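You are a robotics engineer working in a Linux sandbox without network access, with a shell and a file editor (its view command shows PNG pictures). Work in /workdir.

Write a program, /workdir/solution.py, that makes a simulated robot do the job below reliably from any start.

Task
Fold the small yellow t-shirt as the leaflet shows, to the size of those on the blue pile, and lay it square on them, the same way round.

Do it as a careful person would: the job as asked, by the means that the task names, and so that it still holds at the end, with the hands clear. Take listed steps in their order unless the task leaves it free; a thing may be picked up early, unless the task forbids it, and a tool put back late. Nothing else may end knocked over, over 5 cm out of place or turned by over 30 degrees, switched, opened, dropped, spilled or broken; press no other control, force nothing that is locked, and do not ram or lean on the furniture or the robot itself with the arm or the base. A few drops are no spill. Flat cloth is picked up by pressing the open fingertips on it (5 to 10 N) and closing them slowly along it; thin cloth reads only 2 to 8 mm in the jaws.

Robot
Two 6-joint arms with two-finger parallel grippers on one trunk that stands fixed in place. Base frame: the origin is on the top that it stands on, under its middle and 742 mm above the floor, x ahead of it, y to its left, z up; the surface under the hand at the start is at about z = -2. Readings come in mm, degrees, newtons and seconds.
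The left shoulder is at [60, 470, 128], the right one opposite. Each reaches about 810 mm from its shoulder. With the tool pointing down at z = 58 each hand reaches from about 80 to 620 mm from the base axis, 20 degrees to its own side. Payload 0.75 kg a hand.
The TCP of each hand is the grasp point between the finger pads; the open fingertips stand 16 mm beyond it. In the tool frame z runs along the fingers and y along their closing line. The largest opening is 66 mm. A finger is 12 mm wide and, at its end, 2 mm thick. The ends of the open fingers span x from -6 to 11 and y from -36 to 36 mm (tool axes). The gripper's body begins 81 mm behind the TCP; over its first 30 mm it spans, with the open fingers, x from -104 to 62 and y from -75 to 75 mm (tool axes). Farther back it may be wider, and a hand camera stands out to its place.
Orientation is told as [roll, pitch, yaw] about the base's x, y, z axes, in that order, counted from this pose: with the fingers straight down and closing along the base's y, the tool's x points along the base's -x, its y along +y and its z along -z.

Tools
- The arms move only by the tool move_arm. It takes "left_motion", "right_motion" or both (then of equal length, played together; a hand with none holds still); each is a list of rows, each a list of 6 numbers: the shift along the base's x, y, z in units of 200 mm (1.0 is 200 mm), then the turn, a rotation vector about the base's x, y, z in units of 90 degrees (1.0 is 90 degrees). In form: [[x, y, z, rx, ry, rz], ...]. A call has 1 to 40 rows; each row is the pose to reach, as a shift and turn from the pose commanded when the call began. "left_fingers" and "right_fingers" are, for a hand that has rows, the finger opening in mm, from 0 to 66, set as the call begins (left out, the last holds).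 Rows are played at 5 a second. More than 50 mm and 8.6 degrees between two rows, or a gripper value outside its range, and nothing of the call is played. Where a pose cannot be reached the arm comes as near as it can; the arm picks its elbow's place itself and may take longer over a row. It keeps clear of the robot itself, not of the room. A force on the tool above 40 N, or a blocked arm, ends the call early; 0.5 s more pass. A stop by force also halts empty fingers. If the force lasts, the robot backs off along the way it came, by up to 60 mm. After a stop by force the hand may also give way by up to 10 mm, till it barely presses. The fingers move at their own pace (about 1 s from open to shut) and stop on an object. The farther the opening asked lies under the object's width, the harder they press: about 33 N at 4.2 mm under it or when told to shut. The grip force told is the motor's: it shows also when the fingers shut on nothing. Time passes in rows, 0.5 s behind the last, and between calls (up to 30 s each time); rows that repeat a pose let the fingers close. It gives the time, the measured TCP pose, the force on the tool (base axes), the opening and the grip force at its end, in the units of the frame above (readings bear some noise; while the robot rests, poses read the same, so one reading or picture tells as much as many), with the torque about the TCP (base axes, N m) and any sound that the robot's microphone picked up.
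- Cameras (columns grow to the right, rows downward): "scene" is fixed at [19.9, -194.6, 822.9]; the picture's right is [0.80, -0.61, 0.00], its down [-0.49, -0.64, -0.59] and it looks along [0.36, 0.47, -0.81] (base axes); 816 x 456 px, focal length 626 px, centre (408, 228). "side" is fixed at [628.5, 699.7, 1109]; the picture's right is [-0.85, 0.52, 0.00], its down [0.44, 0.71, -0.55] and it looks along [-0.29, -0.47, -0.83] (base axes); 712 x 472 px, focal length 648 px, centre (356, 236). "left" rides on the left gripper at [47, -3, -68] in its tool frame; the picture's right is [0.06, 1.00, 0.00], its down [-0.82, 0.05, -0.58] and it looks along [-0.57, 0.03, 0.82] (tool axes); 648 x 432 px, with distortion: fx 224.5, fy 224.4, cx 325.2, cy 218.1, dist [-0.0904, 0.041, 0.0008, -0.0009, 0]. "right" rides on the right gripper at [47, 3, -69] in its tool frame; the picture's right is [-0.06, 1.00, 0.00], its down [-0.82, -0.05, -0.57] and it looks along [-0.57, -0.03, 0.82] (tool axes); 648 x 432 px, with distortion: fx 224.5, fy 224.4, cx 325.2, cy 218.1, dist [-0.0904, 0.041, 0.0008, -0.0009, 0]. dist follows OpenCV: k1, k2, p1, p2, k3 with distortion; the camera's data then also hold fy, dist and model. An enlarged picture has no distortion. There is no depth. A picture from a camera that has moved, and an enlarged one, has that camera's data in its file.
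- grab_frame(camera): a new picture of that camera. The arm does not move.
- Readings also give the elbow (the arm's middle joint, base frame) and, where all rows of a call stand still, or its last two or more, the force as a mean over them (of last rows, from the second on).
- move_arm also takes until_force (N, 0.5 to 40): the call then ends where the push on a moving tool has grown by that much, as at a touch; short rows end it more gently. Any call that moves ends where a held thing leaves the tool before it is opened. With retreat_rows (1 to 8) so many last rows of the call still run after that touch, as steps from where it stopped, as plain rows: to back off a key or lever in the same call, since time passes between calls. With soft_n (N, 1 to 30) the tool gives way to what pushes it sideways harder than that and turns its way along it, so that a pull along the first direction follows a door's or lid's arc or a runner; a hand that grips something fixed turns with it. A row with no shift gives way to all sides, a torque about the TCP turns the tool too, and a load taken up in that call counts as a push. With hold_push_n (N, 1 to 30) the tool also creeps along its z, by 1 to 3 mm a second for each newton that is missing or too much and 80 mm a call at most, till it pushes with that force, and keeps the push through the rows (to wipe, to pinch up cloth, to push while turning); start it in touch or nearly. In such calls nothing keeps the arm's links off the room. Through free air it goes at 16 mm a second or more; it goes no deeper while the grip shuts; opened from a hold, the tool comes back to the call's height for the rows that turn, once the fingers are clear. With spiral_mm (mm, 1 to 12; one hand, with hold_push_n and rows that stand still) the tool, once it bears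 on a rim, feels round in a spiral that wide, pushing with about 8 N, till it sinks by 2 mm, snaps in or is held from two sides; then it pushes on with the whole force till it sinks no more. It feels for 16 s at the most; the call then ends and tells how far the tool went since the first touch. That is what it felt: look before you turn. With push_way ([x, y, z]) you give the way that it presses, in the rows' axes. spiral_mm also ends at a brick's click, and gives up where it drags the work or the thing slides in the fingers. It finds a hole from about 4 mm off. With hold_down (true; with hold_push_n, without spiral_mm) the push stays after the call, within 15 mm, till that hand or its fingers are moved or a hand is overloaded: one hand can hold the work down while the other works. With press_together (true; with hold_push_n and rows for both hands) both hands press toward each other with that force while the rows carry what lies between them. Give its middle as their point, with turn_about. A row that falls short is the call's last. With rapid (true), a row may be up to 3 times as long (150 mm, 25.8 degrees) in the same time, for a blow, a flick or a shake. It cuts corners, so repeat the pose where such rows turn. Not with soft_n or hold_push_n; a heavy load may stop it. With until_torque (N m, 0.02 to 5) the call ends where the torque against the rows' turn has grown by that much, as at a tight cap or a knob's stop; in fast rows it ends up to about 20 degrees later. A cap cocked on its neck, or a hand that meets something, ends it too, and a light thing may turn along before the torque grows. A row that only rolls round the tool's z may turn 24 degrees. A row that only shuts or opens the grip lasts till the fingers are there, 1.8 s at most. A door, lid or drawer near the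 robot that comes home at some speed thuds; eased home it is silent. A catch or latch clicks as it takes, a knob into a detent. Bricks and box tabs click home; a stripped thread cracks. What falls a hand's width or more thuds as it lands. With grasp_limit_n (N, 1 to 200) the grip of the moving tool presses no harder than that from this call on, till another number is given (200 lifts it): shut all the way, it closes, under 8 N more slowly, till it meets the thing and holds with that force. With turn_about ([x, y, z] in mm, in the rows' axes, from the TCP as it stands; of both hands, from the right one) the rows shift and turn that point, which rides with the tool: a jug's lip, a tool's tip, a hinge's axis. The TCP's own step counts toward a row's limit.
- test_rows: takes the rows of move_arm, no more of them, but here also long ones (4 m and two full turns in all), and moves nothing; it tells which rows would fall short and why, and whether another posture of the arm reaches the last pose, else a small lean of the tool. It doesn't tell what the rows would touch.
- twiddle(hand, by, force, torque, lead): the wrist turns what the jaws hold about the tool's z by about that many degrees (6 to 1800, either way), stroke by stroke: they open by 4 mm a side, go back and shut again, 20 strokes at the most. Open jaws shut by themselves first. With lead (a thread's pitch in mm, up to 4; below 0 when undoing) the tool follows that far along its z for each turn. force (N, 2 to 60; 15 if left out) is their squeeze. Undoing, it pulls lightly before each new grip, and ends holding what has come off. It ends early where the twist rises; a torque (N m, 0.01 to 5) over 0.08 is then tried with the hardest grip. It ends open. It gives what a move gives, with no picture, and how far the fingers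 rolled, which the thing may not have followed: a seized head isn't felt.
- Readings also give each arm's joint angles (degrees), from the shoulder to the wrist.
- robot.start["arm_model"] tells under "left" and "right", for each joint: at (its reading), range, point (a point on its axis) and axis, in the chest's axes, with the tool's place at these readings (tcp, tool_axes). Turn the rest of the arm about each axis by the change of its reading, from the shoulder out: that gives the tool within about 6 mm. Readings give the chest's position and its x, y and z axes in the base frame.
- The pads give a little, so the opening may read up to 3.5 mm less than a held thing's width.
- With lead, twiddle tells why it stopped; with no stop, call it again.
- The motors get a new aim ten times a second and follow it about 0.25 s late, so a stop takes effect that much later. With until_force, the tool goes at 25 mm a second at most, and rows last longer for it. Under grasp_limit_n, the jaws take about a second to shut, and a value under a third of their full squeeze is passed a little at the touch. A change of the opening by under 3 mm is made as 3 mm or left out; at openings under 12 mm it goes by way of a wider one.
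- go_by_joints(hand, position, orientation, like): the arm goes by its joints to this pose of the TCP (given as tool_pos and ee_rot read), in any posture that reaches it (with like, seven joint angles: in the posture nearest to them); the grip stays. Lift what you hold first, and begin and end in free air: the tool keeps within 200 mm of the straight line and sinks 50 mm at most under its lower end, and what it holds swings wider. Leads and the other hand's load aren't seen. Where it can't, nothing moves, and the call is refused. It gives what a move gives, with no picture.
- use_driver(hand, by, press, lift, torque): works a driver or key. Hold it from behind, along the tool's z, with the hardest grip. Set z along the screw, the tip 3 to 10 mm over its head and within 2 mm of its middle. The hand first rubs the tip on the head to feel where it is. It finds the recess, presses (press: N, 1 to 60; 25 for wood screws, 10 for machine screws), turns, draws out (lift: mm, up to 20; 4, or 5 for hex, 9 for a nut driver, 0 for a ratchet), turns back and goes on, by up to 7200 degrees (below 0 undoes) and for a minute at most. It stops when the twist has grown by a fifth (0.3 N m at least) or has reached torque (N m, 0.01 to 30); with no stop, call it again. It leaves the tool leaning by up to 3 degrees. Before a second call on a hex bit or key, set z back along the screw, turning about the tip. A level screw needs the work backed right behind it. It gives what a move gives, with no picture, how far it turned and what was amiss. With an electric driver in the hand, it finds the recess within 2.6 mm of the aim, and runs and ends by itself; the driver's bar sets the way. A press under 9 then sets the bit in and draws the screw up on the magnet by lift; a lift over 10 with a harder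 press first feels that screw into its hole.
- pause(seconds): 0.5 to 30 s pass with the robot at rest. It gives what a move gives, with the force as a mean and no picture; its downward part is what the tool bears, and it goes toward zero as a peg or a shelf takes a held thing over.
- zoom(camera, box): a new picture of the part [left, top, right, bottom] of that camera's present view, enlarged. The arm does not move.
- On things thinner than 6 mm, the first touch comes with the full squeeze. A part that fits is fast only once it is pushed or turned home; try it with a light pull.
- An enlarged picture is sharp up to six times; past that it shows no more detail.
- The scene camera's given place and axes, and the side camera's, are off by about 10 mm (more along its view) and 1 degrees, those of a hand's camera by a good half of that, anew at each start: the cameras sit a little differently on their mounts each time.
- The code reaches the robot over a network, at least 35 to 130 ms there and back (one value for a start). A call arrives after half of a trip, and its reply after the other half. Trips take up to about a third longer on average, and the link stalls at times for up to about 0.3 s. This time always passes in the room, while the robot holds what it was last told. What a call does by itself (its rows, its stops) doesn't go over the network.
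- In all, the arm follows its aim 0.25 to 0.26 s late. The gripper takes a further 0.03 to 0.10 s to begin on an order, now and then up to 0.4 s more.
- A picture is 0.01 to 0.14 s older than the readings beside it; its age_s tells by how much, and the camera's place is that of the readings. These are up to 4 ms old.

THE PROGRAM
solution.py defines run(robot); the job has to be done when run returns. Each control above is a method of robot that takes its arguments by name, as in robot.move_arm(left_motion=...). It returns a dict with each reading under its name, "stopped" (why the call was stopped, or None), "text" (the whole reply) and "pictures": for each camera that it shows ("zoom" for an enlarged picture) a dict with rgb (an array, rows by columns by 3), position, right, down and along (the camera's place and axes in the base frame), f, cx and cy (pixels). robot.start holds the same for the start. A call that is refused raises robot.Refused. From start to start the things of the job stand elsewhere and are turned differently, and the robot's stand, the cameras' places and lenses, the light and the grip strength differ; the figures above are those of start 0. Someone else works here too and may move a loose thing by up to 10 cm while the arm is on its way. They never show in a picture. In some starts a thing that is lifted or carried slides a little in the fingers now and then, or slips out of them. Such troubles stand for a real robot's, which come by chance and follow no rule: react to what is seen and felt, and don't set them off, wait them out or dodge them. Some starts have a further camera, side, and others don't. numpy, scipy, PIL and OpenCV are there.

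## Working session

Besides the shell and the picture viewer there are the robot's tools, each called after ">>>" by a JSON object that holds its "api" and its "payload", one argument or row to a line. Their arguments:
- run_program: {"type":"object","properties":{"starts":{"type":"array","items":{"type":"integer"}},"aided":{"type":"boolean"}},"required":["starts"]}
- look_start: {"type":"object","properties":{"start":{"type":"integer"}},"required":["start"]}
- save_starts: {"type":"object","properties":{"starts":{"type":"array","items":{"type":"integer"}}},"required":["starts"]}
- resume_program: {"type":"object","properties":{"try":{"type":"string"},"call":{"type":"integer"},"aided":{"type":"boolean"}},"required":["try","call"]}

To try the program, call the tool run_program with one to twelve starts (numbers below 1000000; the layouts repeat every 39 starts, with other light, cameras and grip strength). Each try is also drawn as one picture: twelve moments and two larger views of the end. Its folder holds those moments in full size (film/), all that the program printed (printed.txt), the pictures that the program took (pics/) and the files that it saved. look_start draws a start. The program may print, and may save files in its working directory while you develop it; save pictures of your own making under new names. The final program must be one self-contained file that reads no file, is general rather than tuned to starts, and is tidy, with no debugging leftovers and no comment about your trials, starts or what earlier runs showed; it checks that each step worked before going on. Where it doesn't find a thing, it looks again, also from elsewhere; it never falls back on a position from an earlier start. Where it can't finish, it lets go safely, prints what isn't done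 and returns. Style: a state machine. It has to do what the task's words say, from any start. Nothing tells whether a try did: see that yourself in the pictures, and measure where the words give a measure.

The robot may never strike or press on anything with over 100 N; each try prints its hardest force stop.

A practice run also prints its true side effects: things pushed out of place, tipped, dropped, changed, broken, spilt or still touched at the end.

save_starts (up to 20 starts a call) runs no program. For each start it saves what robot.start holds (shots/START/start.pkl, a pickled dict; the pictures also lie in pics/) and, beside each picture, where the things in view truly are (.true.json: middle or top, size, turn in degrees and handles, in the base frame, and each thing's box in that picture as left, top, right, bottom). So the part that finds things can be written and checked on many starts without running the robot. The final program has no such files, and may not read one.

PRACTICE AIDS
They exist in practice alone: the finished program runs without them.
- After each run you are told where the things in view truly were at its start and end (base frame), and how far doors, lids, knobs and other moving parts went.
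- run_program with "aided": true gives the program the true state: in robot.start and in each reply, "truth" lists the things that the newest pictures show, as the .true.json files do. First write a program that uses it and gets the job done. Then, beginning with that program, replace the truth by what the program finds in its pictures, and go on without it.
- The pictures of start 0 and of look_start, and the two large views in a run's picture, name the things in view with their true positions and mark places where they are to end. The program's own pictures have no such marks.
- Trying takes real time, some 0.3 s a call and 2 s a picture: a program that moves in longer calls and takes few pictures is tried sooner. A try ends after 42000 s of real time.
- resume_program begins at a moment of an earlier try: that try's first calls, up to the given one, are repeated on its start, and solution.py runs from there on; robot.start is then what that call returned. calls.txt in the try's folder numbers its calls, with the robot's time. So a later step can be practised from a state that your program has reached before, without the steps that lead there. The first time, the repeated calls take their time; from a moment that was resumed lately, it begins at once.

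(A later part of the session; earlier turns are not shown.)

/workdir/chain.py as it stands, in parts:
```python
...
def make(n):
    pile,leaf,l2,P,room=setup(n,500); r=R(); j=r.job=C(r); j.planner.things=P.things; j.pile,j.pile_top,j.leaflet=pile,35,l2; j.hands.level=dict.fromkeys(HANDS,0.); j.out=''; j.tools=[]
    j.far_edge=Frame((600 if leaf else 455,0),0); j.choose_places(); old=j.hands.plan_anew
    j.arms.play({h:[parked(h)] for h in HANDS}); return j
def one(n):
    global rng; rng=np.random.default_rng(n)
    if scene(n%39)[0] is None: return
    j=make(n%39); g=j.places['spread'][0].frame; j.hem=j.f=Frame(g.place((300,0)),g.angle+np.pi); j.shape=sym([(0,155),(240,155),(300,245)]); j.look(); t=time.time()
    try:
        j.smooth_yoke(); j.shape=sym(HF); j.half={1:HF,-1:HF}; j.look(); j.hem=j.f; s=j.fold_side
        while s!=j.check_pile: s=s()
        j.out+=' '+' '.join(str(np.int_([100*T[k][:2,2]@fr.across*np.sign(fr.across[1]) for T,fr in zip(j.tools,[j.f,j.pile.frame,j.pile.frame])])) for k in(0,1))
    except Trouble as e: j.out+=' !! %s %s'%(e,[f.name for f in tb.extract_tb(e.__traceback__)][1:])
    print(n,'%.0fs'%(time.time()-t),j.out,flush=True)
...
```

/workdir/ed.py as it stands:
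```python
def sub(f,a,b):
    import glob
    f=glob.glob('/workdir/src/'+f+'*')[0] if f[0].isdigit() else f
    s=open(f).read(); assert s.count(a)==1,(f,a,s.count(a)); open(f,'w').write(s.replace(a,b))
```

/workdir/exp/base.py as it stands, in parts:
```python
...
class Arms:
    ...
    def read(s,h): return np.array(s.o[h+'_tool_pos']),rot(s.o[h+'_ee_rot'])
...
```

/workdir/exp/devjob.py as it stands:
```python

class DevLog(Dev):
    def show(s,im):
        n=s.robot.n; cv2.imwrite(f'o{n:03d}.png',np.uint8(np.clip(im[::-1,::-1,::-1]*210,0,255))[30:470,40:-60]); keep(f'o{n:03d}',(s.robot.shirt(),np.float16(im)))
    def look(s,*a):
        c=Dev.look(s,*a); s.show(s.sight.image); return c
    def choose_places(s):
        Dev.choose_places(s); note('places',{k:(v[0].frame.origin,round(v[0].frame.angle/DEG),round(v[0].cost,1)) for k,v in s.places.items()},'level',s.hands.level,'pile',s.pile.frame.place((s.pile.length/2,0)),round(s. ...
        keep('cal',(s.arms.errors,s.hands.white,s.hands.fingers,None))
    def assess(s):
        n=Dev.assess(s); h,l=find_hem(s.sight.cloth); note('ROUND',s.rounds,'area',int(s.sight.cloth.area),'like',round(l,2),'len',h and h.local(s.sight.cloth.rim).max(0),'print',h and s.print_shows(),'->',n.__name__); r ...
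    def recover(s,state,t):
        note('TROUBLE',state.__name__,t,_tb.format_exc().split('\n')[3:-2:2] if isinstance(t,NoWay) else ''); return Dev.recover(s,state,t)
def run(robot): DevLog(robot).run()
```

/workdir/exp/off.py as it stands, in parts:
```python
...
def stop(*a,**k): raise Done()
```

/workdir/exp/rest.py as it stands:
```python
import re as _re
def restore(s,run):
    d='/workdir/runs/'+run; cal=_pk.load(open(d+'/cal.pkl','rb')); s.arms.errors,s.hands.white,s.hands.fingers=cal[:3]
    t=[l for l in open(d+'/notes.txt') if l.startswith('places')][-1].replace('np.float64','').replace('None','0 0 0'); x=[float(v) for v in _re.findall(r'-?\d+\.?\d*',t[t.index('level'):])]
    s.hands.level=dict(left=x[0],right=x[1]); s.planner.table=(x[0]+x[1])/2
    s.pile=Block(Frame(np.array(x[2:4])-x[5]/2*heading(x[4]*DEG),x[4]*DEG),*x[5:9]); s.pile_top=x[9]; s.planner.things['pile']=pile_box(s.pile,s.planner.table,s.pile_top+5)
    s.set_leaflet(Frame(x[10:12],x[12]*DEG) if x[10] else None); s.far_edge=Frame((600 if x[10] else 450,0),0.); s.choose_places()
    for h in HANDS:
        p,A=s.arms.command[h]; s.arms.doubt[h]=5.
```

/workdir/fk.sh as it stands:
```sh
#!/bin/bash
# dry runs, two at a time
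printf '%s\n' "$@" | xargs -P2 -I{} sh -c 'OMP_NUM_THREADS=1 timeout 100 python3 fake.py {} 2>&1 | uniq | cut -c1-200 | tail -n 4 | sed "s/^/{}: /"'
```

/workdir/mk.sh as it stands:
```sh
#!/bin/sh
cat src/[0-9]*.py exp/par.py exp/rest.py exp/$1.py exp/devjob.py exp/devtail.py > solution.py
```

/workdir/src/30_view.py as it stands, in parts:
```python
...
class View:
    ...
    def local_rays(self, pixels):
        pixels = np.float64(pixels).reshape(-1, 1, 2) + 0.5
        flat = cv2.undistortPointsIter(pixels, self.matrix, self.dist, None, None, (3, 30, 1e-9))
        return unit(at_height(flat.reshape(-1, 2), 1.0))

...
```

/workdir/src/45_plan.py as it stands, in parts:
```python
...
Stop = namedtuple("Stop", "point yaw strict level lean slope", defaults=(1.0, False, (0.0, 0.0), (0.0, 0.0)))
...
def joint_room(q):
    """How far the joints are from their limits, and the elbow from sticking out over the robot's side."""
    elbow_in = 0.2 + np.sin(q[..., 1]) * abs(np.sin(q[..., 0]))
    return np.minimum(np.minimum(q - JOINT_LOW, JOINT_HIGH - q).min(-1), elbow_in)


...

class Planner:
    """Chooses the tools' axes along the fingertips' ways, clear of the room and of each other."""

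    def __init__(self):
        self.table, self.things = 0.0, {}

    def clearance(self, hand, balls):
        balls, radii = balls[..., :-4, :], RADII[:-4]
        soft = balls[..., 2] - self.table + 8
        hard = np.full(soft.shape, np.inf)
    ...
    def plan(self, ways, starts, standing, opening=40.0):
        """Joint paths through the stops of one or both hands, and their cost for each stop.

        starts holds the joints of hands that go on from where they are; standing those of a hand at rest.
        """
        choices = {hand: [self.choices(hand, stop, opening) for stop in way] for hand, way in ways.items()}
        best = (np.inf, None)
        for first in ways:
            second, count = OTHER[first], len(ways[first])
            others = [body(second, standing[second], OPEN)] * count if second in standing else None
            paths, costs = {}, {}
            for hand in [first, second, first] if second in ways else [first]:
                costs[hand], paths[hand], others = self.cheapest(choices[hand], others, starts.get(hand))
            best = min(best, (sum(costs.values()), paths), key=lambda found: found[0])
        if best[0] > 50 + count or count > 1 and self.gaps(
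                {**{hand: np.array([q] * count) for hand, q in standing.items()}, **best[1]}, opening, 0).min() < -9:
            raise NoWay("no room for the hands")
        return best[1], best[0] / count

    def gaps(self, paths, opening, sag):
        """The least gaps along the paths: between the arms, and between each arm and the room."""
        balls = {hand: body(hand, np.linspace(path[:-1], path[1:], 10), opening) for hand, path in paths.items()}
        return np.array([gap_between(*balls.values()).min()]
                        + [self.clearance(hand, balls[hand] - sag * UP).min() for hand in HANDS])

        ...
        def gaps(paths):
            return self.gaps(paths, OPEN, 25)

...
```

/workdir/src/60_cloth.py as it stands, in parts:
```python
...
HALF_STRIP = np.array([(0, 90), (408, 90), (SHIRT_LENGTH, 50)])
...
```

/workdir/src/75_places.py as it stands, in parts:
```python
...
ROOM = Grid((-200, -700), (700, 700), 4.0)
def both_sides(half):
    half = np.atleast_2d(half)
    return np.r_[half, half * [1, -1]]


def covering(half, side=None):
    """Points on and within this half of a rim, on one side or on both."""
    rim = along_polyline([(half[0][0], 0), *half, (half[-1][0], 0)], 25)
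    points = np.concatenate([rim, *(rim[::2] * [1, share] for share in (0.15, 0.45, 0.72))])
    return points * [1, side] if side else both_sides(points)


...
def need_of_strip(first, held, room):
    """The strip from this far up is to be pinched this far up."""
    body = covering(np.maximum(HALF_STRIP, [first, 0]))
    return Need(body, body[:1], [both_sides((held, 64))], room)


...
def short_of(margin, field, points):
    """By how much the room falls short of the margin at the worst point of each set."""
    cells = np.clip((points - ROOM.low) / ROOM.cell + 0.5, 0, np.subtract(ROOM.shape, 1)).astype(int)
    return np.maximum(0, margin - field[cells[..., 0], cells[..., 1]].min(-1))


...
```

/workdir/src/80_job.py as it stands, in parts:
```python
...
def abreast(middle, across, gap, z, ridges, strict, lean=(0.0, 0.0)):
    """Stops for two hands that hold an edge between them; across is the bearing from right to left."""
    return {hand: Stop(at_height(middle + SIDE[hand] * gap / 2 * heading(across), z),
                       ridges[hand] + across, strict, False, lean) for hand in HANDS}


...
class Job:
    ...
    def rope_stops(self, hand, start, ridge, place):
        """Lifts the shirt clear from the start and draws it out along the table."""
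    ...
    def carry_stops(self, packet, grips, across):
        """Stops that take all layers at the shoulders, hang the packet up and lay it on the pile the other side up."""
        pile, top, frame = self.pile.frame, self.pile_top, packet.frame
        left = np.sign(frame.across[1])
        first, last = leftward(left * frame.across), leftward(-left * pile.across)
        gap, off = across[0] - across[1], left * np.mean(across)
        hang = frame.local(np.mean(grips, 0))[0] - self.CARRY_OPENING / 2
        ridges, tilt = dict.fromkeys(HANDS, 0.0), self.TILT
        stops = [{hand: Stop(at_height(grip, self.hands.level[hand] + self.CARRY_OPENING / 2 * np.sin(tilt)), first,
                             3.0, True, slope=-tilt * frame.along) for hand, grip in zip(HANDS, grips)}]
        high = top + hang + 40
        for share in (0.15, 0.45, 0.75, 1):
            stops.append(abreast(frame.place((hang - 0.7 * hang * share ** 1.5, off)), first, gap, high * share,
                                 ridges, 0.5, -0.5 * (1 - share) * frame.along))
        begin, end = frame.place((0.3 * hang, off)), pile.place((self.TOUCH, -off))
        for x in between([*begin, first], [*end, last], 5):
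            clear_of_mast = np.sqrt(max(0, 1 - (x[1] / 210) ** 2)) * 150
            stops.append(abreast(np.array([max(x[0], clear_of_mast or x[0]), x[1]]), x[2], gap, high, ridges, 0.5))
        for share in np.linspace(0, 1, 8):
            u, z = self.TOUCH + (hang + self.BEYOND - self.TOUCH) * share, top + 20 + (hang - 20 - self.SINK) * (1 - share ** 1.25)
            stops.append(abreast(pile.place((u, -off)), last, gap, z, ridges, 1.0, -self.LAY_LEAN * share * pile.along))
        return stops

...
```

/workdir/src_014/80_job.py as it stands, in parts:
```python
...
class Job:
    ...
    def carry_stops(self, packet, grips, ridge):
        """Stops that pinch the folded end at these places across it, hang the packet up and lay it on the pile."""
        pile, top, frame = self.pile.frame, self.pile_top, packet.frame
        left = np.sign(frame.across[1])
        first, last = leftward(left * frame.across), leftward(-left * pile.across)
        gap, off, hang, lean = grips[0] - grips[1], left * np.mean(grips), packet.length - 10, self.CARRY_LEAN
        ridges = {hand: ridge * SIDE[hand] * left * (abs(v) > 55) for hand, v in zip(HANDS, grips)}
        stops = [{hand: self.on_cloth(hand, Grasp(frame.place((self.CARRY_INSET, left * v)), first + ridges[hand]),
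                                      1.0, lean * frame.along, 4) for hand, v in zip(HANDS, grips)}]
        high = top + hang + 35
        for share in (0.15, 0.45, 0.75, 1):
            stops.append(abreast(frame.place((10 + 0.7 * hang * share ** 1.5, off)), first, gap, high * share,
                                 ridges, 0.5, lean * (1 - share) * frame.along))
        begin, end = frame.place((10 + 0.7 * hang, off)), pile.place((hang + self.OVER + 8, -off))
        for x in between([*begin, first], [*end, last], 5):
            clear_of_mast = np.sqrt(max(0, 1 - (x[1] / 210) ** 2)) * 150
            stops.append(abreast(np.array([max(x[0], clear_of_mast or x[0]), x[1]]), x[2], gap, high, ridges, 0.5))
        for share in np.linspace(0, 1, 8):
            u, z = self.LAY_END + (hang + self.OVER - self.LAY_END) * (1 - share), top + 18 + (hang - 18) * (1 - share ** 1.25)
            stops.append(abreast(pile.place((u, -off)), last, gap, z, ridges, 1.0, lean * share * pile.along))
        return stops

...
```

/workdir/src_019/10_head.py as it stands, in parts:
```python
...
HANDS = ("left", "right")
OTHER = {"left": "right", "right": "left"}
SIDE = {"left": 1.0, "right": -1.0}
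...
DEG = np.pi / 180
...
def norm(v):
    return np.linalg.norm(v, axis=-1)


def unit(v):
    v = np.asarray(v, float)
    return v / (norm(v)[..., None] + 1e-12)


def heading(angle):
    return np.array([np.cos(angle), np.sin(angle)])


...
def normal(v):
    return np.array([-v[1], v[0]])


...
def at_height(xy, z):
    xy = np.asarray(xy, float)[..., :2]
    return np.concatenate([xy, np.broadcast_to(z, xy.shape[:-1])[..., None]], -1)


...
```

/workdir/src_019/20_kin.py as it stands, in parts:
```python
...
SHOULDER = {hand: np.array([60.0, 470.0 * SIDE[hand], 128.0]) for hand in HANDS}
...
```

View /workdir/v/a.png

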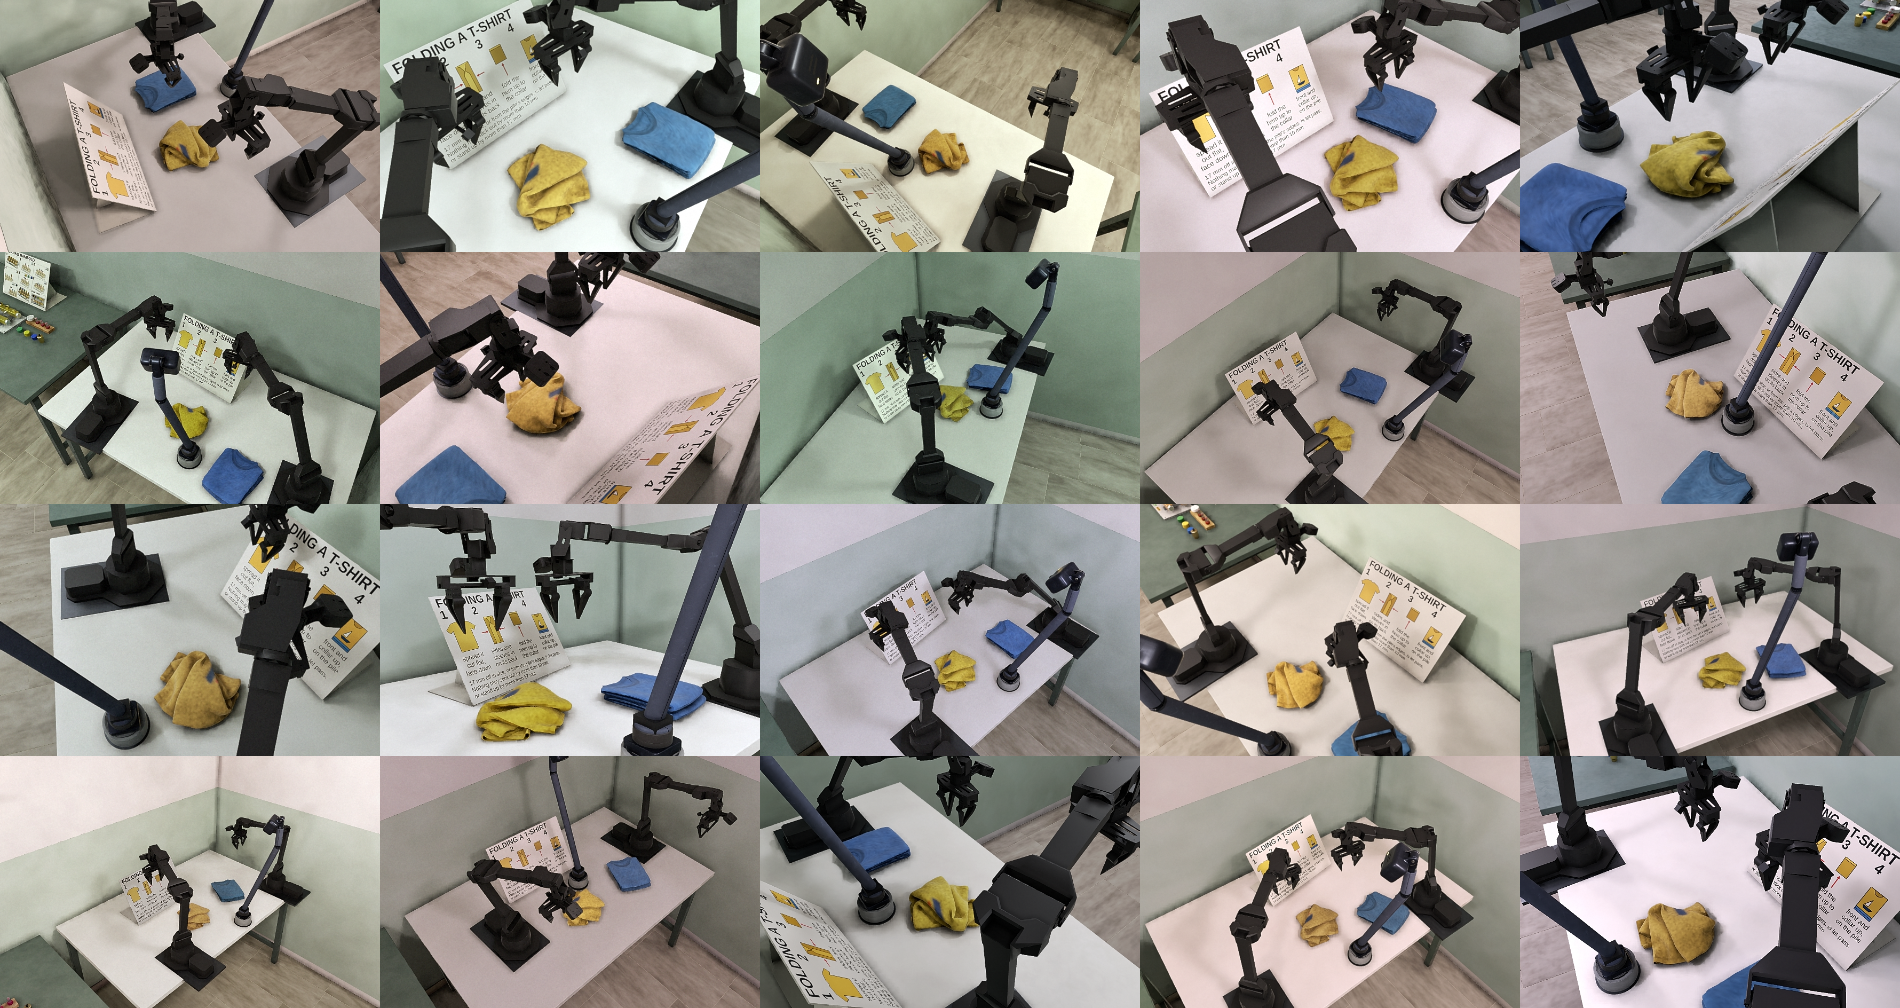

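```bash
cd /workdir && python3 - <<'E'
from ed import sub
sub('80','''    return {hand: Stop(at_height(middle + SIDE[hand] * gap / 2 * heading(across), z),
                       ridges[hand] + across, strict, False, lean) for hand in HANDS}
''','''    return {hand: Stop(at_height(middle + SIDE[hand] * gap / 2 * heading(across), z), ridges[hand] + across, strict,
                       False, lean) for hand in HANDS}
''')
sub('45','''        choices = {hand: [self.choices(hand, stop, opening) for stop in way] for hand, way in ways.items()}
''','''        if len(ways) == 2:
            ways = {hand: [leaning_in(*pair) for pair in zip(way, ways[OTHER[hand]])] for hand, way in ways.items()}
        choices = {hand: [self.choices(hand, stop, opening) for stop in way] for hand, way in ways.items()}
''')
sub('45','''class Planner:
''','''def leaning_in(stop, other):
    """Hands that work close together point toward each other, to keep their bodies apart."""
    toward = (other.point - stop.point)[:2]
    return stop._replace(lean=stop.lean + 0.35 * unit(toward) * (norm(toward) < 190))


class Planner:
''')
sub('80','''high * share,
                                 ridges, 0.5, -0.5 * (1 - share) * frame.along))''','''high * share,
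                                 ridges, 2.0, (0.8 * share - 0.6) * frame.along))''')
sub('80','''x[2], gap, high, ridges, 0.5))''','''x[2], gap, high, ridges, 2.0,
                                 -0.5 * pile.along))''')
sub('80','''ridges, 1.0, -self.LAY_LEAN * share * pile.along))''','''ridges, 3.0, -(0.6 + 0.3 * share) * pile.along))''')
sub('80','high = top + hang + 40','high = top + hang + 35')
sub('chain.py',"""str(np.int_([100*T[k][:2,2]@fr.across*np.sign(fr.across[1]) for T,fr in zip(j.tools,[j.f,j.pile.frame,j.pile.frame])]))""","""'['+' '.join('%d/%d/%d'%(np.arcsin(T[k][:2,2]@fr.across*np.sign(fr.across[1]))/DEG,np.arctan2(T[k][:2,2]@j.pile.frame.along,-T[k][2,2])/DEG,np.arcsin(T[k][:2,1]@fr.across)/DEG) for T,fr in zip(j.tools,[j.f,j.pile.frame,j.pile.frame]))+']'""")
E
export OMP_NUM_THREADS=1; time python3 chain.py all | sort -n
```

```text
0 6s  >(454 145 172) F2 >(429 225 208) F1 F1 >(464 87 170) F2 >(465 100 170) [-9/-1/0 -28/-33/0 -28/-33/0] [26/-3/15 27/-34/0 19/-34/0]
1 6s  >(467 106 171) F2 >(483 -23 184) F2 >(436 54 153) F2 [-42/-34/15 -53/-34/0 -47/-33/-14] [27/15/0 -20/-50/0 0/-33/0]
2 6s  >(39 -100 339) F2 >(61 0 335) F2 >(65 -22 334) F2 >(6 70 333) [-19/6/0 -20/-17/0 9/0/0] [27/-9/0 35/-33/0 27/-16/0]
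3 6s  >(478 154 177) F2 >(437 216 213) F2 >(440 85 168) F2 >(472 103 167) [0/0/0 -26/-41/12 -28/-34/0] [27/13/0 27/-34/0 19/-34/0]
4 7s  >(458 145 173) F2 >(351 -66 143) F2 >(377 -1 151) F2 [-42/-36/-14 -37/-44/28 -36/-34/0] [9/-8/0 0/-51/0 9/-34/0]
5 8s  >(475 97 179) F2 >(486 -16 179) F2 >(432 74 155) F2 >(440 43 153) !! the arms can do it in none of the ways ['carry_to_pile', 'first_possible']
6 6s  >(473 115 172) F2 >(485 10 186) F2 >(466 96 174) F2 >(485 114 172) [-20/-17/0 -44/-34/0 -60/-12/-12] [19/0/0 20/-34/0 9/-34/0]
7 5s  >(407 283 209) F2 >(435 209 207) F1 F1 >(453 95 169) F2 >(458 106 170) [0/0/0 -19/-51/0 -19/-34/0] [38/-9/-14 0/-50/0 10/-33/0]
8 5s  >(483 180 174) F2 >(450 175 204) F1 F1 >(451 103 174) F2 >(481 131 174) [-20/-22/0 -26/-41/12 -28/-33/0] [10/19/0 27/-34/0 19/-34/0]
9 6s  >(42 -113 342) F2 >(65 -23 329) F2 >(57 -50 333) F2 >(-10 50 335) [-19/15/0 0/-17/0 -9/-34/0] [27/-11/0 36/-51/0 36/-17/0]
10 6s  >(440 202 193) F2 >(447 180 211) F2 >(460 70 169) F2 >(482 75 168) [-9/0/0 -35/-34/0 -35/-33/0] [34/-10/-14 -9/-51/0 -18/-30/12]
11 6s  >(465 93 167) F2 >(488 -43 178) F2 >(473 88 172) F2 >(472 112 172) [-35/-27/0 -43/-33/0 -35/-33/0] [19/6/0 27/-33/0 19/-33/0]
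12 6s  >(464 136 178) F2 >(444 209 212) F2 >(451 63 168) F2 >(464 95 169) [0/0/0 -30/-26/14 -36/-33/0] [26/-3/15 0/-51/0 9/-34/0]
13 6s  >(478 102 166) F2 >(489 79 191) F2 F2 >(506 96 190) [-27/6/0 -35/-34/0 -35/-17/0] [27/-6/0 19/-39/12 20/-34/0]
14 6s  >(461 121 168) F2 >(350 -72 146) F2 >(377 -25 152) F2 >(372 11 151) !! no free way ['carry_to_pile', 'pinch', 'press', 'hover', 'travel', 'free_way']
15 6s  >(446 129 171) F2 >(434 226 215) F2 >(451 86 170) F2 >(470 113 169) [-35/-1/0 -43/-16/0 -65/17/14] [19/-6/0 9/-33/0 9/-33/0]
16 5s  >(35 -94 341) F2 >(76 -9 329) F2 F2 >(1 48 332) [-35/0/0 -36/-34/0 -60/58/-26] [19/0/0 35/-33/0 34/10/15]
17 6s  >(47 -92 344) F2 >(68 -25 332) F2 F2 >(0 66 331) [-27/14/0 28/-33/0 20/-16/0] [27/-14/0 53/-33/0 42/14/14]
18 8s  >(457 115 167) F2 >(338 -50 144) F2 >(347 -18 152) F2 >(370 -6 154) !! the arms can do it in none of the ways ['carry_to_pile', 'first_possible']
19 6s  >(463 95 165) F2 >(478 -60 175) F2 >(448 92 156) F2 >(451 48 157) [0/0/0 -54/-33/0 -54/-16/0] [19/6/0 9/-50/0 9/-34/0]
20 6s  >(466 112 179) F2 >(452 152 208) F2 >(450 76 169) F2 >(472 100 169) [-9/0/0 -54/-16/0 -54/-16/0] [19/-1/0 -20/-51/0 0/-34/0]
21 6s  >(469 114 173) F2 >(497 -33 178) F2 >(459 69 171) F2 >(487 97 172) [-34/-9/-14 -44/-16/0 -55/4/-14] [10/16/0 19/-34/0 9/-34/0]
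22 5s  >(406 265 201) F2 >(452 172 205) F2 >(460 89 167) F2 [-42/2/15 -53/-16/0 -65/17/14] [9/-3/0 -20/-51/0 0/-34/0]
23 6s  >(470 107 176) F2 >(477 -5 179) F2 >(438 53 155) F2 [0/0/0 -54/0/0 -54/-16/0] [27/2/0 -20/-34/0 -10/-34/0]
25 6s  >(447 205 194) F2 >(433 201 213) F2 >(459 77 174) F2 >(502 108 174) [-9/-4/0 -27/-51/0 -19/-34/0] [34/7/-14 10/-74/0 10/-34/0]
26 6s  >(454 115 178) F2 >(446 219 214) F2 >(460 72 173) F2 >(488 104 174) [-9/-1/0 -35/-34/0 -27/-34/0] [34/-5/-14 -1/-51/9 10/-33/0]
27 5s  >(468 150 172) F2 >(444 197 208) F2 >(450 69 164) F2 [-19/-23/0 -34/-43/12 -36/-34/0] [19/9/0 19/-34/0 9/-34/0]
28 8s  >(452 127 170) F2 >(363 -57 148) F2 >(383 -17 153) F2 >(380 10 152) [-14/-18/14 -54/-50/0 -47/-33/14] [19/2/15 0/-33/0 0/-33/0]
29 6s  >(44 -94 344) F2 >(70 -16 332) F2 F2 >(7 70 333) [-19/8/0 0/-17/0 0/0/-15] [27/-12/0 27/-34/0 19/0/0]
30 5s  F2 >(354 -36 145) F2 F2 [-43/-13/0 -44/-16/0 -55/4/-14] [0/-16/0 0/-51/0 9/-34/0]
31 6s  >(470 192 178) F2 >(405 -10 154) F2 >(420 -6 155) F2 >(431 18 157) [-23/-17/14 -28/-33/0 -28/-33/0] [9/2/0 10/-34/0 10/-34/0]
32 5s  >(466 150 170) F2 >(368 -55 143) F2 F2 [-43/-23/0 -54/-34/0 -38/-29/14] [5/-14/14 -10/-34/0 0/-34/0]
33 6s  >(447 202 196) F2 >(443 173 215) F2 >(461 88 175) F2 >(486 115 174) [-9/-2/0 -35/-51/0 -27/-34/0] [42/0/-15 -9/-74/0 0/-33/0]
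34 6s  >(43 -214 364) F2 >(66 -32 334) F2 >(65 -32 333) F2 >(-14 20 339) [-28/26/0 -20/-34/0 -14/-13/-14] [27/-11/0 27/-33/0 19/-33/0]
35 6s  >(456 113 161) F2 >(386 -76 143) F2 F2 >(396 -17 150) [-43/-4/0 -44/-16/0 -65/17/-14] [9/0/0 0/-50/0 9/-33/0]
36 6s  >(468 94 175) F2 >(485 -30 181) F2 >(455 83 160) F2 [-28/-24/0 -54/-33/0 -54/-16/0] [19/5/0 19/-51/0 9/-34/0]
37 5s  >(46 -96 342) F2 >(78 -7 331) F2 F2 >(1 73 332) [-27/8/0 -28/-34/0 -38/-5/-14] [27/-8/0 43/-50/0 35/-33/0]
38 6s  >(471 123 177) F2 >(446 199 216) F2 >(452 99 172) F2 >(474 130 174) [0/0/0 -27/-50/0 -19/-33/0] [42/16/-15 28/-34/0 20/-34/0]
real	2m21.687s
user	4m23.348s
sys	0m7.244s
```

```bash
cd /workdir && python3 - <<'E'
from ed import sub
sub('75','''# better lie free, pairs of points that the two hands pinch at once, and the hands' room around those.
Need = namedtuple("Need", "body loose pairs room", defaults=(36,))''','''# better lie free, pairs of points that the two hands pinch at once, the hands' room around those, and
# how far ahead of the robot's mast they have to be.
Need = namedtuple("Need", "body loose pairs room ahead", defaults=(36, 20))''')
sub('75','''def need_of_strip(first, held, room):
    """The strip from this far up is to be pinched this far up."""
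    body = covering(np.maximum(HALF_STRIP, [first, 0]))
    return Need(body, body[:1], [both_sides((held, 64))], room)
''','''NEED_OF_HEM = Need(covering(HALF_STRIP), HALF_STRIP, [both_sides((9, 64))], 42, 30)
NEED_OF_PACKET = Need(covering(np.maximum(HALF_STRIP, [205, 0])), HALF_STRIP[1:], [both_sides((395, 64))], 75, 115)
''')
sub('75','''(short_of(35, self.low, pair) / 20) ** 2
''','''(short_of(35, self.low, pair) / 20) ** 2 + (short_of(need.ahead, ROOM.xy[..., 0], pair) / 20) ** 2
''')
sub('80','need_of_strip(0, 9, 40)','NEED_OF_HEM')
sub('80','need_of_strip(205, 395, 75)','NEED_OF_PACKET')
sub('80','-(0.6 + 0.3 * share) * pile.along','-0.6 * pile.along')
sub('45','''        for pair in options:
            paths = {hand: np.array(path) for hand, (_, path) in zip(HANDS, pair)}
            if (gaps(paths) >= wanted).all():
                return paths
''','''        chance = np.random.default_rng(0)
        for scatter, pair in itertools.product(np.linspace(0, 0.4, 12), options):
            paths = {hand: np.array(path) for hand, (_, path) in zip(HANDS, pair)}
            for hand, path in paths.items():
                if scatter and start[hand] is not end[hand]:
                    via = path[1:3] + chance.normal(0, scatter, (2, 6))
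                    path[1:3] = np.where(joint_room(via)[:, None] > 0, via, path[1:3])
            if (gaps(paths) >= wanted).all():
                return paths
''')
E
export OMP_NUM_THREADS=1; time python3 chain.py all | sort -n | cut -c1-220
```

```text
0 6s  >(454 145 172) F2 >(429 225 208) F1 F1 >(456 95 170) F2 >(505 92 170) [-27/-3/0 -28/-33/0 -28/-16/0] [10/18/0 19/-33/0 9/-33/0]
1 6s  >(467 106 171) F2 >(483 -23 184) F2 >(436 54 153) F2 >(493 22 154) [-35/-19/0 -43/-34/0 -35/-17/0] [27/14/0 5/-75/-3 19/-33/0]
2 6s  >(39 -100 339) F2 >(61 0 335) F2 >(65 -22 334) F2 >(6 70 333) [-19/6/0 -20/-17/0 9/0/0] [27/-9/0 35/-33/0 27/-16/0]
3 6s  >(478 154 177) F2 >(437 216 213) F2 >(440 85 168) F2 >(528 87 167) [-19/-9/0 -26/-41/12 -28/-34/0] [27/27/0 27/-34/0 19/-34/0]
4 6s  >(458 145 173) F2 >(351 -66 143) F2 >(377 -1 151) F2 >(491 0 154) [-35/-21/0 -47/-55/28 -44/-17/0] [20/24/0 -11/-50/-9 0/-34/0]
5 6s  >(475 97 179) F2 >(486 -16 179) F2 >(432 74 155) F2 >(512 35 153) [-35/-10/0 -35/-50/0 -27/-33/0] [28/23/0 -10/0/0 -9/2/-15]
6 6s  >(473 115 172) F2 >(485 10 186) F2 >(442 12 156) F2 >(501 13 154) [-27/-9/0 -44/-33/0 -54/0/0] [20/22/0 9/-34/0 9/-34/0]
7 5s  >(407 283 209) F2 >(435 209 207) F1 F1 >(453 95 169) F2 >(514 98 170) [-9/-3/0 -19/-51/0 -19/-34/0] [34/5/-14 0/-50/0 10/-33/0]
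8 6s  >(483 180 174) F2 >(450 175 204) F1 F1 >(451 103 174) F2 >(521 107 174) [-19/-7/0 -27/-33/0 -19/-34/0] [26/3/-15 28/-33/0 20/-33/0]
9 6s  >(42 -113 342) F2 >(62 -24 335) F2 >(63 -41 333) F2 >(-5 53 335) [-19/15/0 0/-17/0 0/-34/0] [28/-12/0 44/-34/0 44/-17/0]
10 6s  >(440 202 193) F2 >(447 180 211) F2 >(460 70 169) F2 >(514 67 168) [-19/0/0 -35/-34/0 -27/-17/0] [34/-10/-15 -9/-50/0 -9/-51/0]
11 6s  >(465 93 167) F2 >(488 -43 178) F2 >(473 88 172) F2 >(504 96 172) [-42/-27/15 -43/-34/0 -35/-17/0] [9/19/0 27/-34/0 19/-34/0]
12 6s  >(464 136 178) F2 >(444 209 212) F2 >(443 71 168) F2 >(520 71 169) [-27/-4/0 -35/-33/0 -27/-16/0] [19/-2/-15 0/-50/0 0/-34/0]
13 6s  >(478 102 166) F2 >(489 79 191) F2 F2 >(522 96 190) [-27/6/0 -35/-34/0 -35/-17/0] [28/9/0 19/-39/12 20/-34/0]
14 6s  >(461 121 168) F2 >(350 -72 146) F2 >(377 -25 152) F2 >(492 -12 151) [-27/-6/0 -54/-16/0 -54/0/0] [20/20/0 -20/-50/0 0/-33/0]
15 6s  >(446 129 171) F2 >(434 226 215) F2 >(451 86 170) F2 >(526 89 169) [-27/10/0 -44/-16/0 -51/19/-14] [19/9/0 11/-37/-12 9/-34/0]
16 6s  >(35 -94 341) F2 >(76 -9 329) F2 F2 >(1 48 332) [-27/0/0 -28/-16/0 -10/16/0] [19/0/0 35/-33/0 34/10/15]
17 5s  >(47 -92 344) F2 >(68 -25 332) F2 F2 >(0 66 331) [-27/14/0 19/-17/0 14/13/-14] [27/-14/0 35/-33/0 27/0/0]
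18 6s  >(457 115 167) F2 >(338 -50 144) F2 >(347 -18 152) F2 >(506 -22 154) [-27/-21/0 -27/-50/0 -27/-33/0] [22/1/-14 0/-51/0 0/-34/0]
19 6s  >(463 95 165) F2 >(478 -60 175) F2 >(469 100 168) F2 >(512 96 169) [-27/-3/0 -54/-33/0 -54/-16/0] [19/19/0 19/-51/0 9/-34/0]
20 6s  >(466 112 179) F2 >(452 152 208) F2 >(450 76 169) F2 >(520 76 169) [-35/3/0 -54/-16/0 -54/-16/0] [9/16/0 -20/-51/0 0/-34/0]
21 6s  >(469 114 173) F2 >(497 -33 178) F2 >(432 -22 153) F2 >(500 -19 154) [-35/-11/0 -44/-16/0 -55/4/-14] [10/19/0 9/-33/0 9/-34/0]
22 6s  >(406 265 201) F2 >(452 172 205) F2 >(460 89 167) F2 >(512 92 169) [-27/10/0 -66/-34/0 -51/24/-28] [20/8/0 -20/-34/0 -10/-34/0]
23 6s  >(470 107 176) F2 >(477 -5 179) F2 >(438 53 155) F2 >(506 31 154) [-35/-4/0 -53/-34/0 -53/-17/0] [27/20/0 -20/-34/0 -10/-34/0]
25 6s  >(447 205 194) F2 >(433 201 213) F2 >(459 77 174) F2 >(526 84 174) [-27/-13/0 -27/-51/0 -19/-33/0] [26/5/-14 10/-75/0 10/-34/0]
26 6s  >(454 115 178) F2 >(446 219 214) F2 >(460 72 173) F2 >(520 72 174) [-27/-3/0 -35/-34/0 -27/-33/0] [26/-4/-15 0/-50/0 0/-33/0]
27 6s  >(468 150 172) F2 >(444 197 208) F2 >(450 69 164) F2 >(508 67 162) [-35/-18/0 -35/-34/0 -35/-17/0] [27/27/0 27/-34/0 19/-34/0]
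28 6s  >(452 127 170) F2 >(363 -57 148) F2 >(383 -17 153) F2 >(492 -13 152) [-27/-11/0 -35/-34/0 -27/-34/0] [30/-11/-14 -9/-51/0 0/-34/0]
29 5s  >(44 -94 344) F2 >(70 -16 332) F2 F2 >(7 70 333) [-19/8/0 0/-17/0 0/0/-15] [27/-12/0 27/-34/0 19/0/0]
30 5s  F2 >(354 -36 145) F2 F2 >(490 -10 155) [-35/-3/0 -44/-33/0 -55/4/-14] [9/17/0 0/-51/0 0/-34/0]
31 6s  >(470 192 178) F2 >(405 -10 154) F2 >(420 -6 155) F2 >(495 2 157) [-35/-11/0 -36/-33/0 -28/-33/0] [10/19/0 10/-34/0 10/-34/0]
32 5s  >(466 150 170) F2 >(368 -55 143) F2 F2 >(512 2 152) [-27/-9/0 -54/-33/0 -44/-17/0] [20/22/0 -10/-34/0 0/-34/0]
33 6s  >(447 202 196) F2 >(443 173 215) F2 >(461 88 175) F2 >(510 91 174) [-19/-5/0 -35/-51/0 -27/-34/0] [26/0/-15 -9/-75/0 0/-34/0]
34 6s  >(43 -214 364) F2 >(66 -32 334) F2 >(65 -32 333) F2 >(-14 20 339) [-28/26/0 -20/-34/0 -14/-13/-14] [27/-11/0 27/-33/0 19/-33/0]
35 6s  >(456 113 161) F2 >(386 -76 143) F2 F2 >(491 -20 156) [-43/0/0 -44/-16/0 -51/19/-15] [9/16/0 0/-50/0 0/-34/0]
36 6s  >(468 94 175) F2 >(485 -30 181) F2 >(430 85 148) F2 >(502 37 154) [-27/-11/0 -54/-33/0 -46/-1/-14] [27/26/0 27/-51/0 19/-34/0]
37 6s  >(46 -96 342) F2 >(78 -7 331) F2 >(56 -32 331) F2 >(0 63 332) [-27/7/0 -27/-33/0 -38/-5/14] [27/-7/0 43/-51/0 35/-17/0]
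38 6s  >(471 123 177) F2 >(446 199 216) F2 >(452 99 172) F2 >(522 106 174) [-19/-11/0 -27/-50/0 -19/-33/0] [34/12/-15 28/-34/0 20/-34/0]
real	2m19.914s
user	4m22.467s
sys	0m6.737s
```

```bash
cd /workdir && ./mk.sh e10 && ./fk.sh 1288 1291 1293 1299 1289 1320; for s in 1288 1291 1293 1299 1289 1320; do echo $s $(grep -c ^places /tmp/f_start$s/notes.txt) $(grep -c 'NOTE slide' /tmp/f_start$s/notes.txt) $(grep -c ROUND /tmp/f_start$s/notes.txt) $(grep 'BLOCK laid' /tmp/f_start$s/notes.txt); done; cp -r src src_020
```

```text
1288: string_out: the arms can do it in none of the ways
1288: 1288 1 time 90
1291: string_out: the arms can do it in none of the ways
1291: 1291 4 time 92
1293: 1293 6 time 199
1299: 1299 12 time 193
1289: 1289 2 time 187
1320: 1320 33 time 239
1288 2 0 13
1291 2 0 13
1293 1 3 4 BLOCK laid [-0.9 0.1] -0.1 [221. 181.1 1. 1. ]
1299 1 4 4 BLOCK laid [-0.6 1.4] -0.7 [221. 181.1 1. 1.4]
1289 1 3 4 BLOCK laid [-0.8 0.8] -0.5 [221.4 181.6 1.3 2. ]
1320 2 4 4 BLOCK laid [-2.2 -0.4] -0.1 [222.1 182.4 1.4 1.4]
```

```bash
cd /workdir && grep -v '^#' /tmp/f_start1288/notes.txt | sed 's/np.float64//g; s/array//g' | head -5 | cut -c1-300; cat > /tmp/q.py <<'E'
import sys; sys.argv=sys.argv[:1]; exec(open('chain.py').read())
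for n in (1,4,6):
  j=make(n)
  for pl in j.places['rope'][:3]:
   for h in HANDS:
    for k,stp in enumerate(j.rope_stops(h,np.array([150,100,70.]),0.3,pl)):
        try: j.planner.choices(h,stp,36)
        except NoWay as e: print(n,pl.frame.origin,round(pl.frame.angle/DEG),h,k,stp.point,norm(stp.point-SHOULDER[h]))
E
python3 /tmp/q.py
```

```text
NOTE ridge 1.5707963267948966 seq False
places {'rope': (([336.,  92.]), 0, (0.0)), 'spread': (([132., 128.]), -15, (0.7)), 'flat': (([432., 188.]), 190, (1.9))} level {'left': (-2.9251186696976674), 'right': (-0.6942118614310289)} pile [ 108.2 -245.7] 4 [220.2 178.4   2.5   2.2  34. ] leaflet (([469.8, -19.4]), -7)
places {'rope': (([348.,  -4.]), 0, (0.0)), 'spread': (([144., 128.]), -15, (0.1)), 'flat': (([480., 116.]), 180, (0.1))} level {'left': (-2.9251186696976674), 'right': (-0.6942118614310289)} pile [ 108.2 -245.7] 4 [220.2 178.4   2.5   2.2  34. ] leaflet (([515. , -19.4]), 0)
ROUND 1 area 32188 like 0.0 len None print None -> string_out
TROUBLE string_out the arms can do it in none of the ways ['  File "/workdir/fake.py", line 22, in new', '  File "/workdir/solution.py", line 1569, in string_out', '           ~~~~~~~~~~~~~~^^^^^^^^^^^^^^^^^^^^^^^^^^^^^^^^^^^^^^^', '    paths = first_possible(plan, itertools.product(grasps, (first, 
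1 [348.  -4.] 0 left 6 [ 348.  -106.2  535. ] 761.973054404688
1 [348.  -4.] 0 left 7 [ 348.  -106.2  535. ] 761.973054404688
1 [348.  -4.] 0 right 6 [348.  105.7 535. ] 761.5612124894313
1 [348.  -4.] 0 right 7 [348.  105.7 535. ] 761.5612124894313
1 [348.  -4.] 180 left 6 [ 348.  -106.2  535. ] 761.973054404688
1 [348.  -4.] 180 left 7 [ 348.  -106.2  535. ] 761.973054404688
1 [348.  -4.] 180 right 6 [348.  105.7 535. ] 761.5612124894313
1 [348.  -4.] 180 right 7 [348.  105.7 535. ] 761.5612124894313
1 [324.  -4.] 188 left 6 [ 337.1 -103.4  535. ] 755.7554073467428
1 [324.  -4.] 188 left 7 [ 337.1 -103.4  535. ] 755.7554073467428
1 [324.  -4.] 188 right 6 [306.8 126.3 535. ] 763.027913553764
1 [324.  -4.] 188 right 7 [306.8 126.3 535. ] 763.027913553764
4 [360.  -4.] 0 left 6 [ 360.  -101.8  535. ] 763.279952146256
4 [360.  -4.] 0 left 7 [ 360.  -101.8  535. ] 763.279952146256
4 [360.  -4.] 0 right 6 [360.  101.2 535. ] 762.8409888140241
4 [360.  -4.] 0 right 7 [360.  101.2 535. ] 762.8409888140241
4 [360.  -4.] 180 left 6 [ 360.  -101.8  535. ] 763.279952146256
4 [360.  -4.] 180 left 7 [ 360.  -101.8  535. ] 763.279952146256
4 [360.  -4.] 180 right 6 [360.  101.2 535. ] 762.8409888140241
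4 [360.  -4.] 180 right 7 [360.  101.2 535. ] 762.8409888140241
4 [336.  -4.] 188 left 6 [348.5 -98.8 535. ] 756.6004884751613
4 [336.  -4.] 188 left 7 [348.5 -98.8 535. ] 756.6004884751613
4 [336.  -4.] 188 right 6 [319.3 122.7 535. ] 764.3402095879518
4 [336.  -4.] 188 right 7 [319.3 122.7 535. ] 764.3402095879518
```

```bash
cd /workdir && ls && wc -l src/*.py exp/*.py && cat mk.sh fk.sh && cat /tmp/q.py
```

```text
chain.py
crop.py
dev.py
ed.py
exp
fake.py
fk.sh
folds.py
geo.py
looksel.py
mk.sh
mont.py
pick.py
pics
rowm.py
runs
sh.sh
shots
solution.py
src
src_014
src_016
src_017
src_018
src_019
src_020
st.py
start0
summ.py
tr.py
v
    61 src/10_head.py
    88 src/20_kin.py
   126 src/30_view.py
   135 src/40_calib.py
   175 src/45_plan.py
    94 src/50_arms.py
   125 src/60_cloth.py
    98 src/65_room.py
   186 src/70_hands.py
   124 src/75_places.py
   625 src/80_job.py
    54 exp/ba.py
    22 exp/ba2.py
    23 exp/ba3.py
    64 exp/base.py
    18 exp/c1.py
   113 exp/common.py
    15 exp/data.py
    14 exp/devjob.py
     0 exp/devjob0.py
    36 exp/devtail.py
    11 exp/e1.py
     8 exp/e10.py
    48 exp/e2.py
    45 exp/e3.py
    98 exp/e4.py
    10 exp/e5.py
    16 exp/e6.py
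    78 exp/e7.py
    19 exp/e8.py
    25 exp/e9.py
     9 exp/fing.py
    28 exp/fit.py
    16 exp/k1.py
    31 exp/lag.py
    33 exp/lag2.py
    26 exp/lay.py
    19 exp/lf.py
     9 exp/lf2.py
    25 exp/off.py
    23 exp/par.py
    41 exp/r1.py
    32 exp/r2.py
     5 exp/r3.py
     9 exp/r4.py
     9 exp/rest.py
    12 exp/sph.py
    14 exp/st1.py
     7 exp/t1.py
    17 exp/t2.py
     8 exp/t3.py
    13 exp/t4.py
    11 exp/t5.py
    20 exp/t6.py
     8 exp/t7.py
    30 exp/t8.py
  3009 total
#!/bin/sh
cat src/[0-9]*.py exp/par.py exp/rest.py exp/$1.py exp/devjob.py exp/devtail.py > solution.py
#!/bin/bash
# dry runs, two at a time
printf '%s\n' "$@" | xargs -P2 -I{} sh -c 'OMP_NUM_THREADS=1 timeout 100 python3 fake.py {} 2>&1 | uniq | cut -c1-200 | tail -n 4 | sed "s/^/{}: /"'
import sys; sys.argv=sys.argv[:1]; exec(open('chain.py').read())
for n in (1,4,6):
  j=make(n)
  for pl in j.places['rope'][:3]:
   for h in HANDS:
    for k,stp in enumerate(j.rope_stops(h,np.array([150,100,70.]),0.3,pl)):
        try: j.planner.choices(h,stp,36)
        except NoWay as e: print(n,pl.frame.origin,round(pl.frame.angle/DEG),h,k,stp.point,norm(stp.point-SHOULDER[h]))
```

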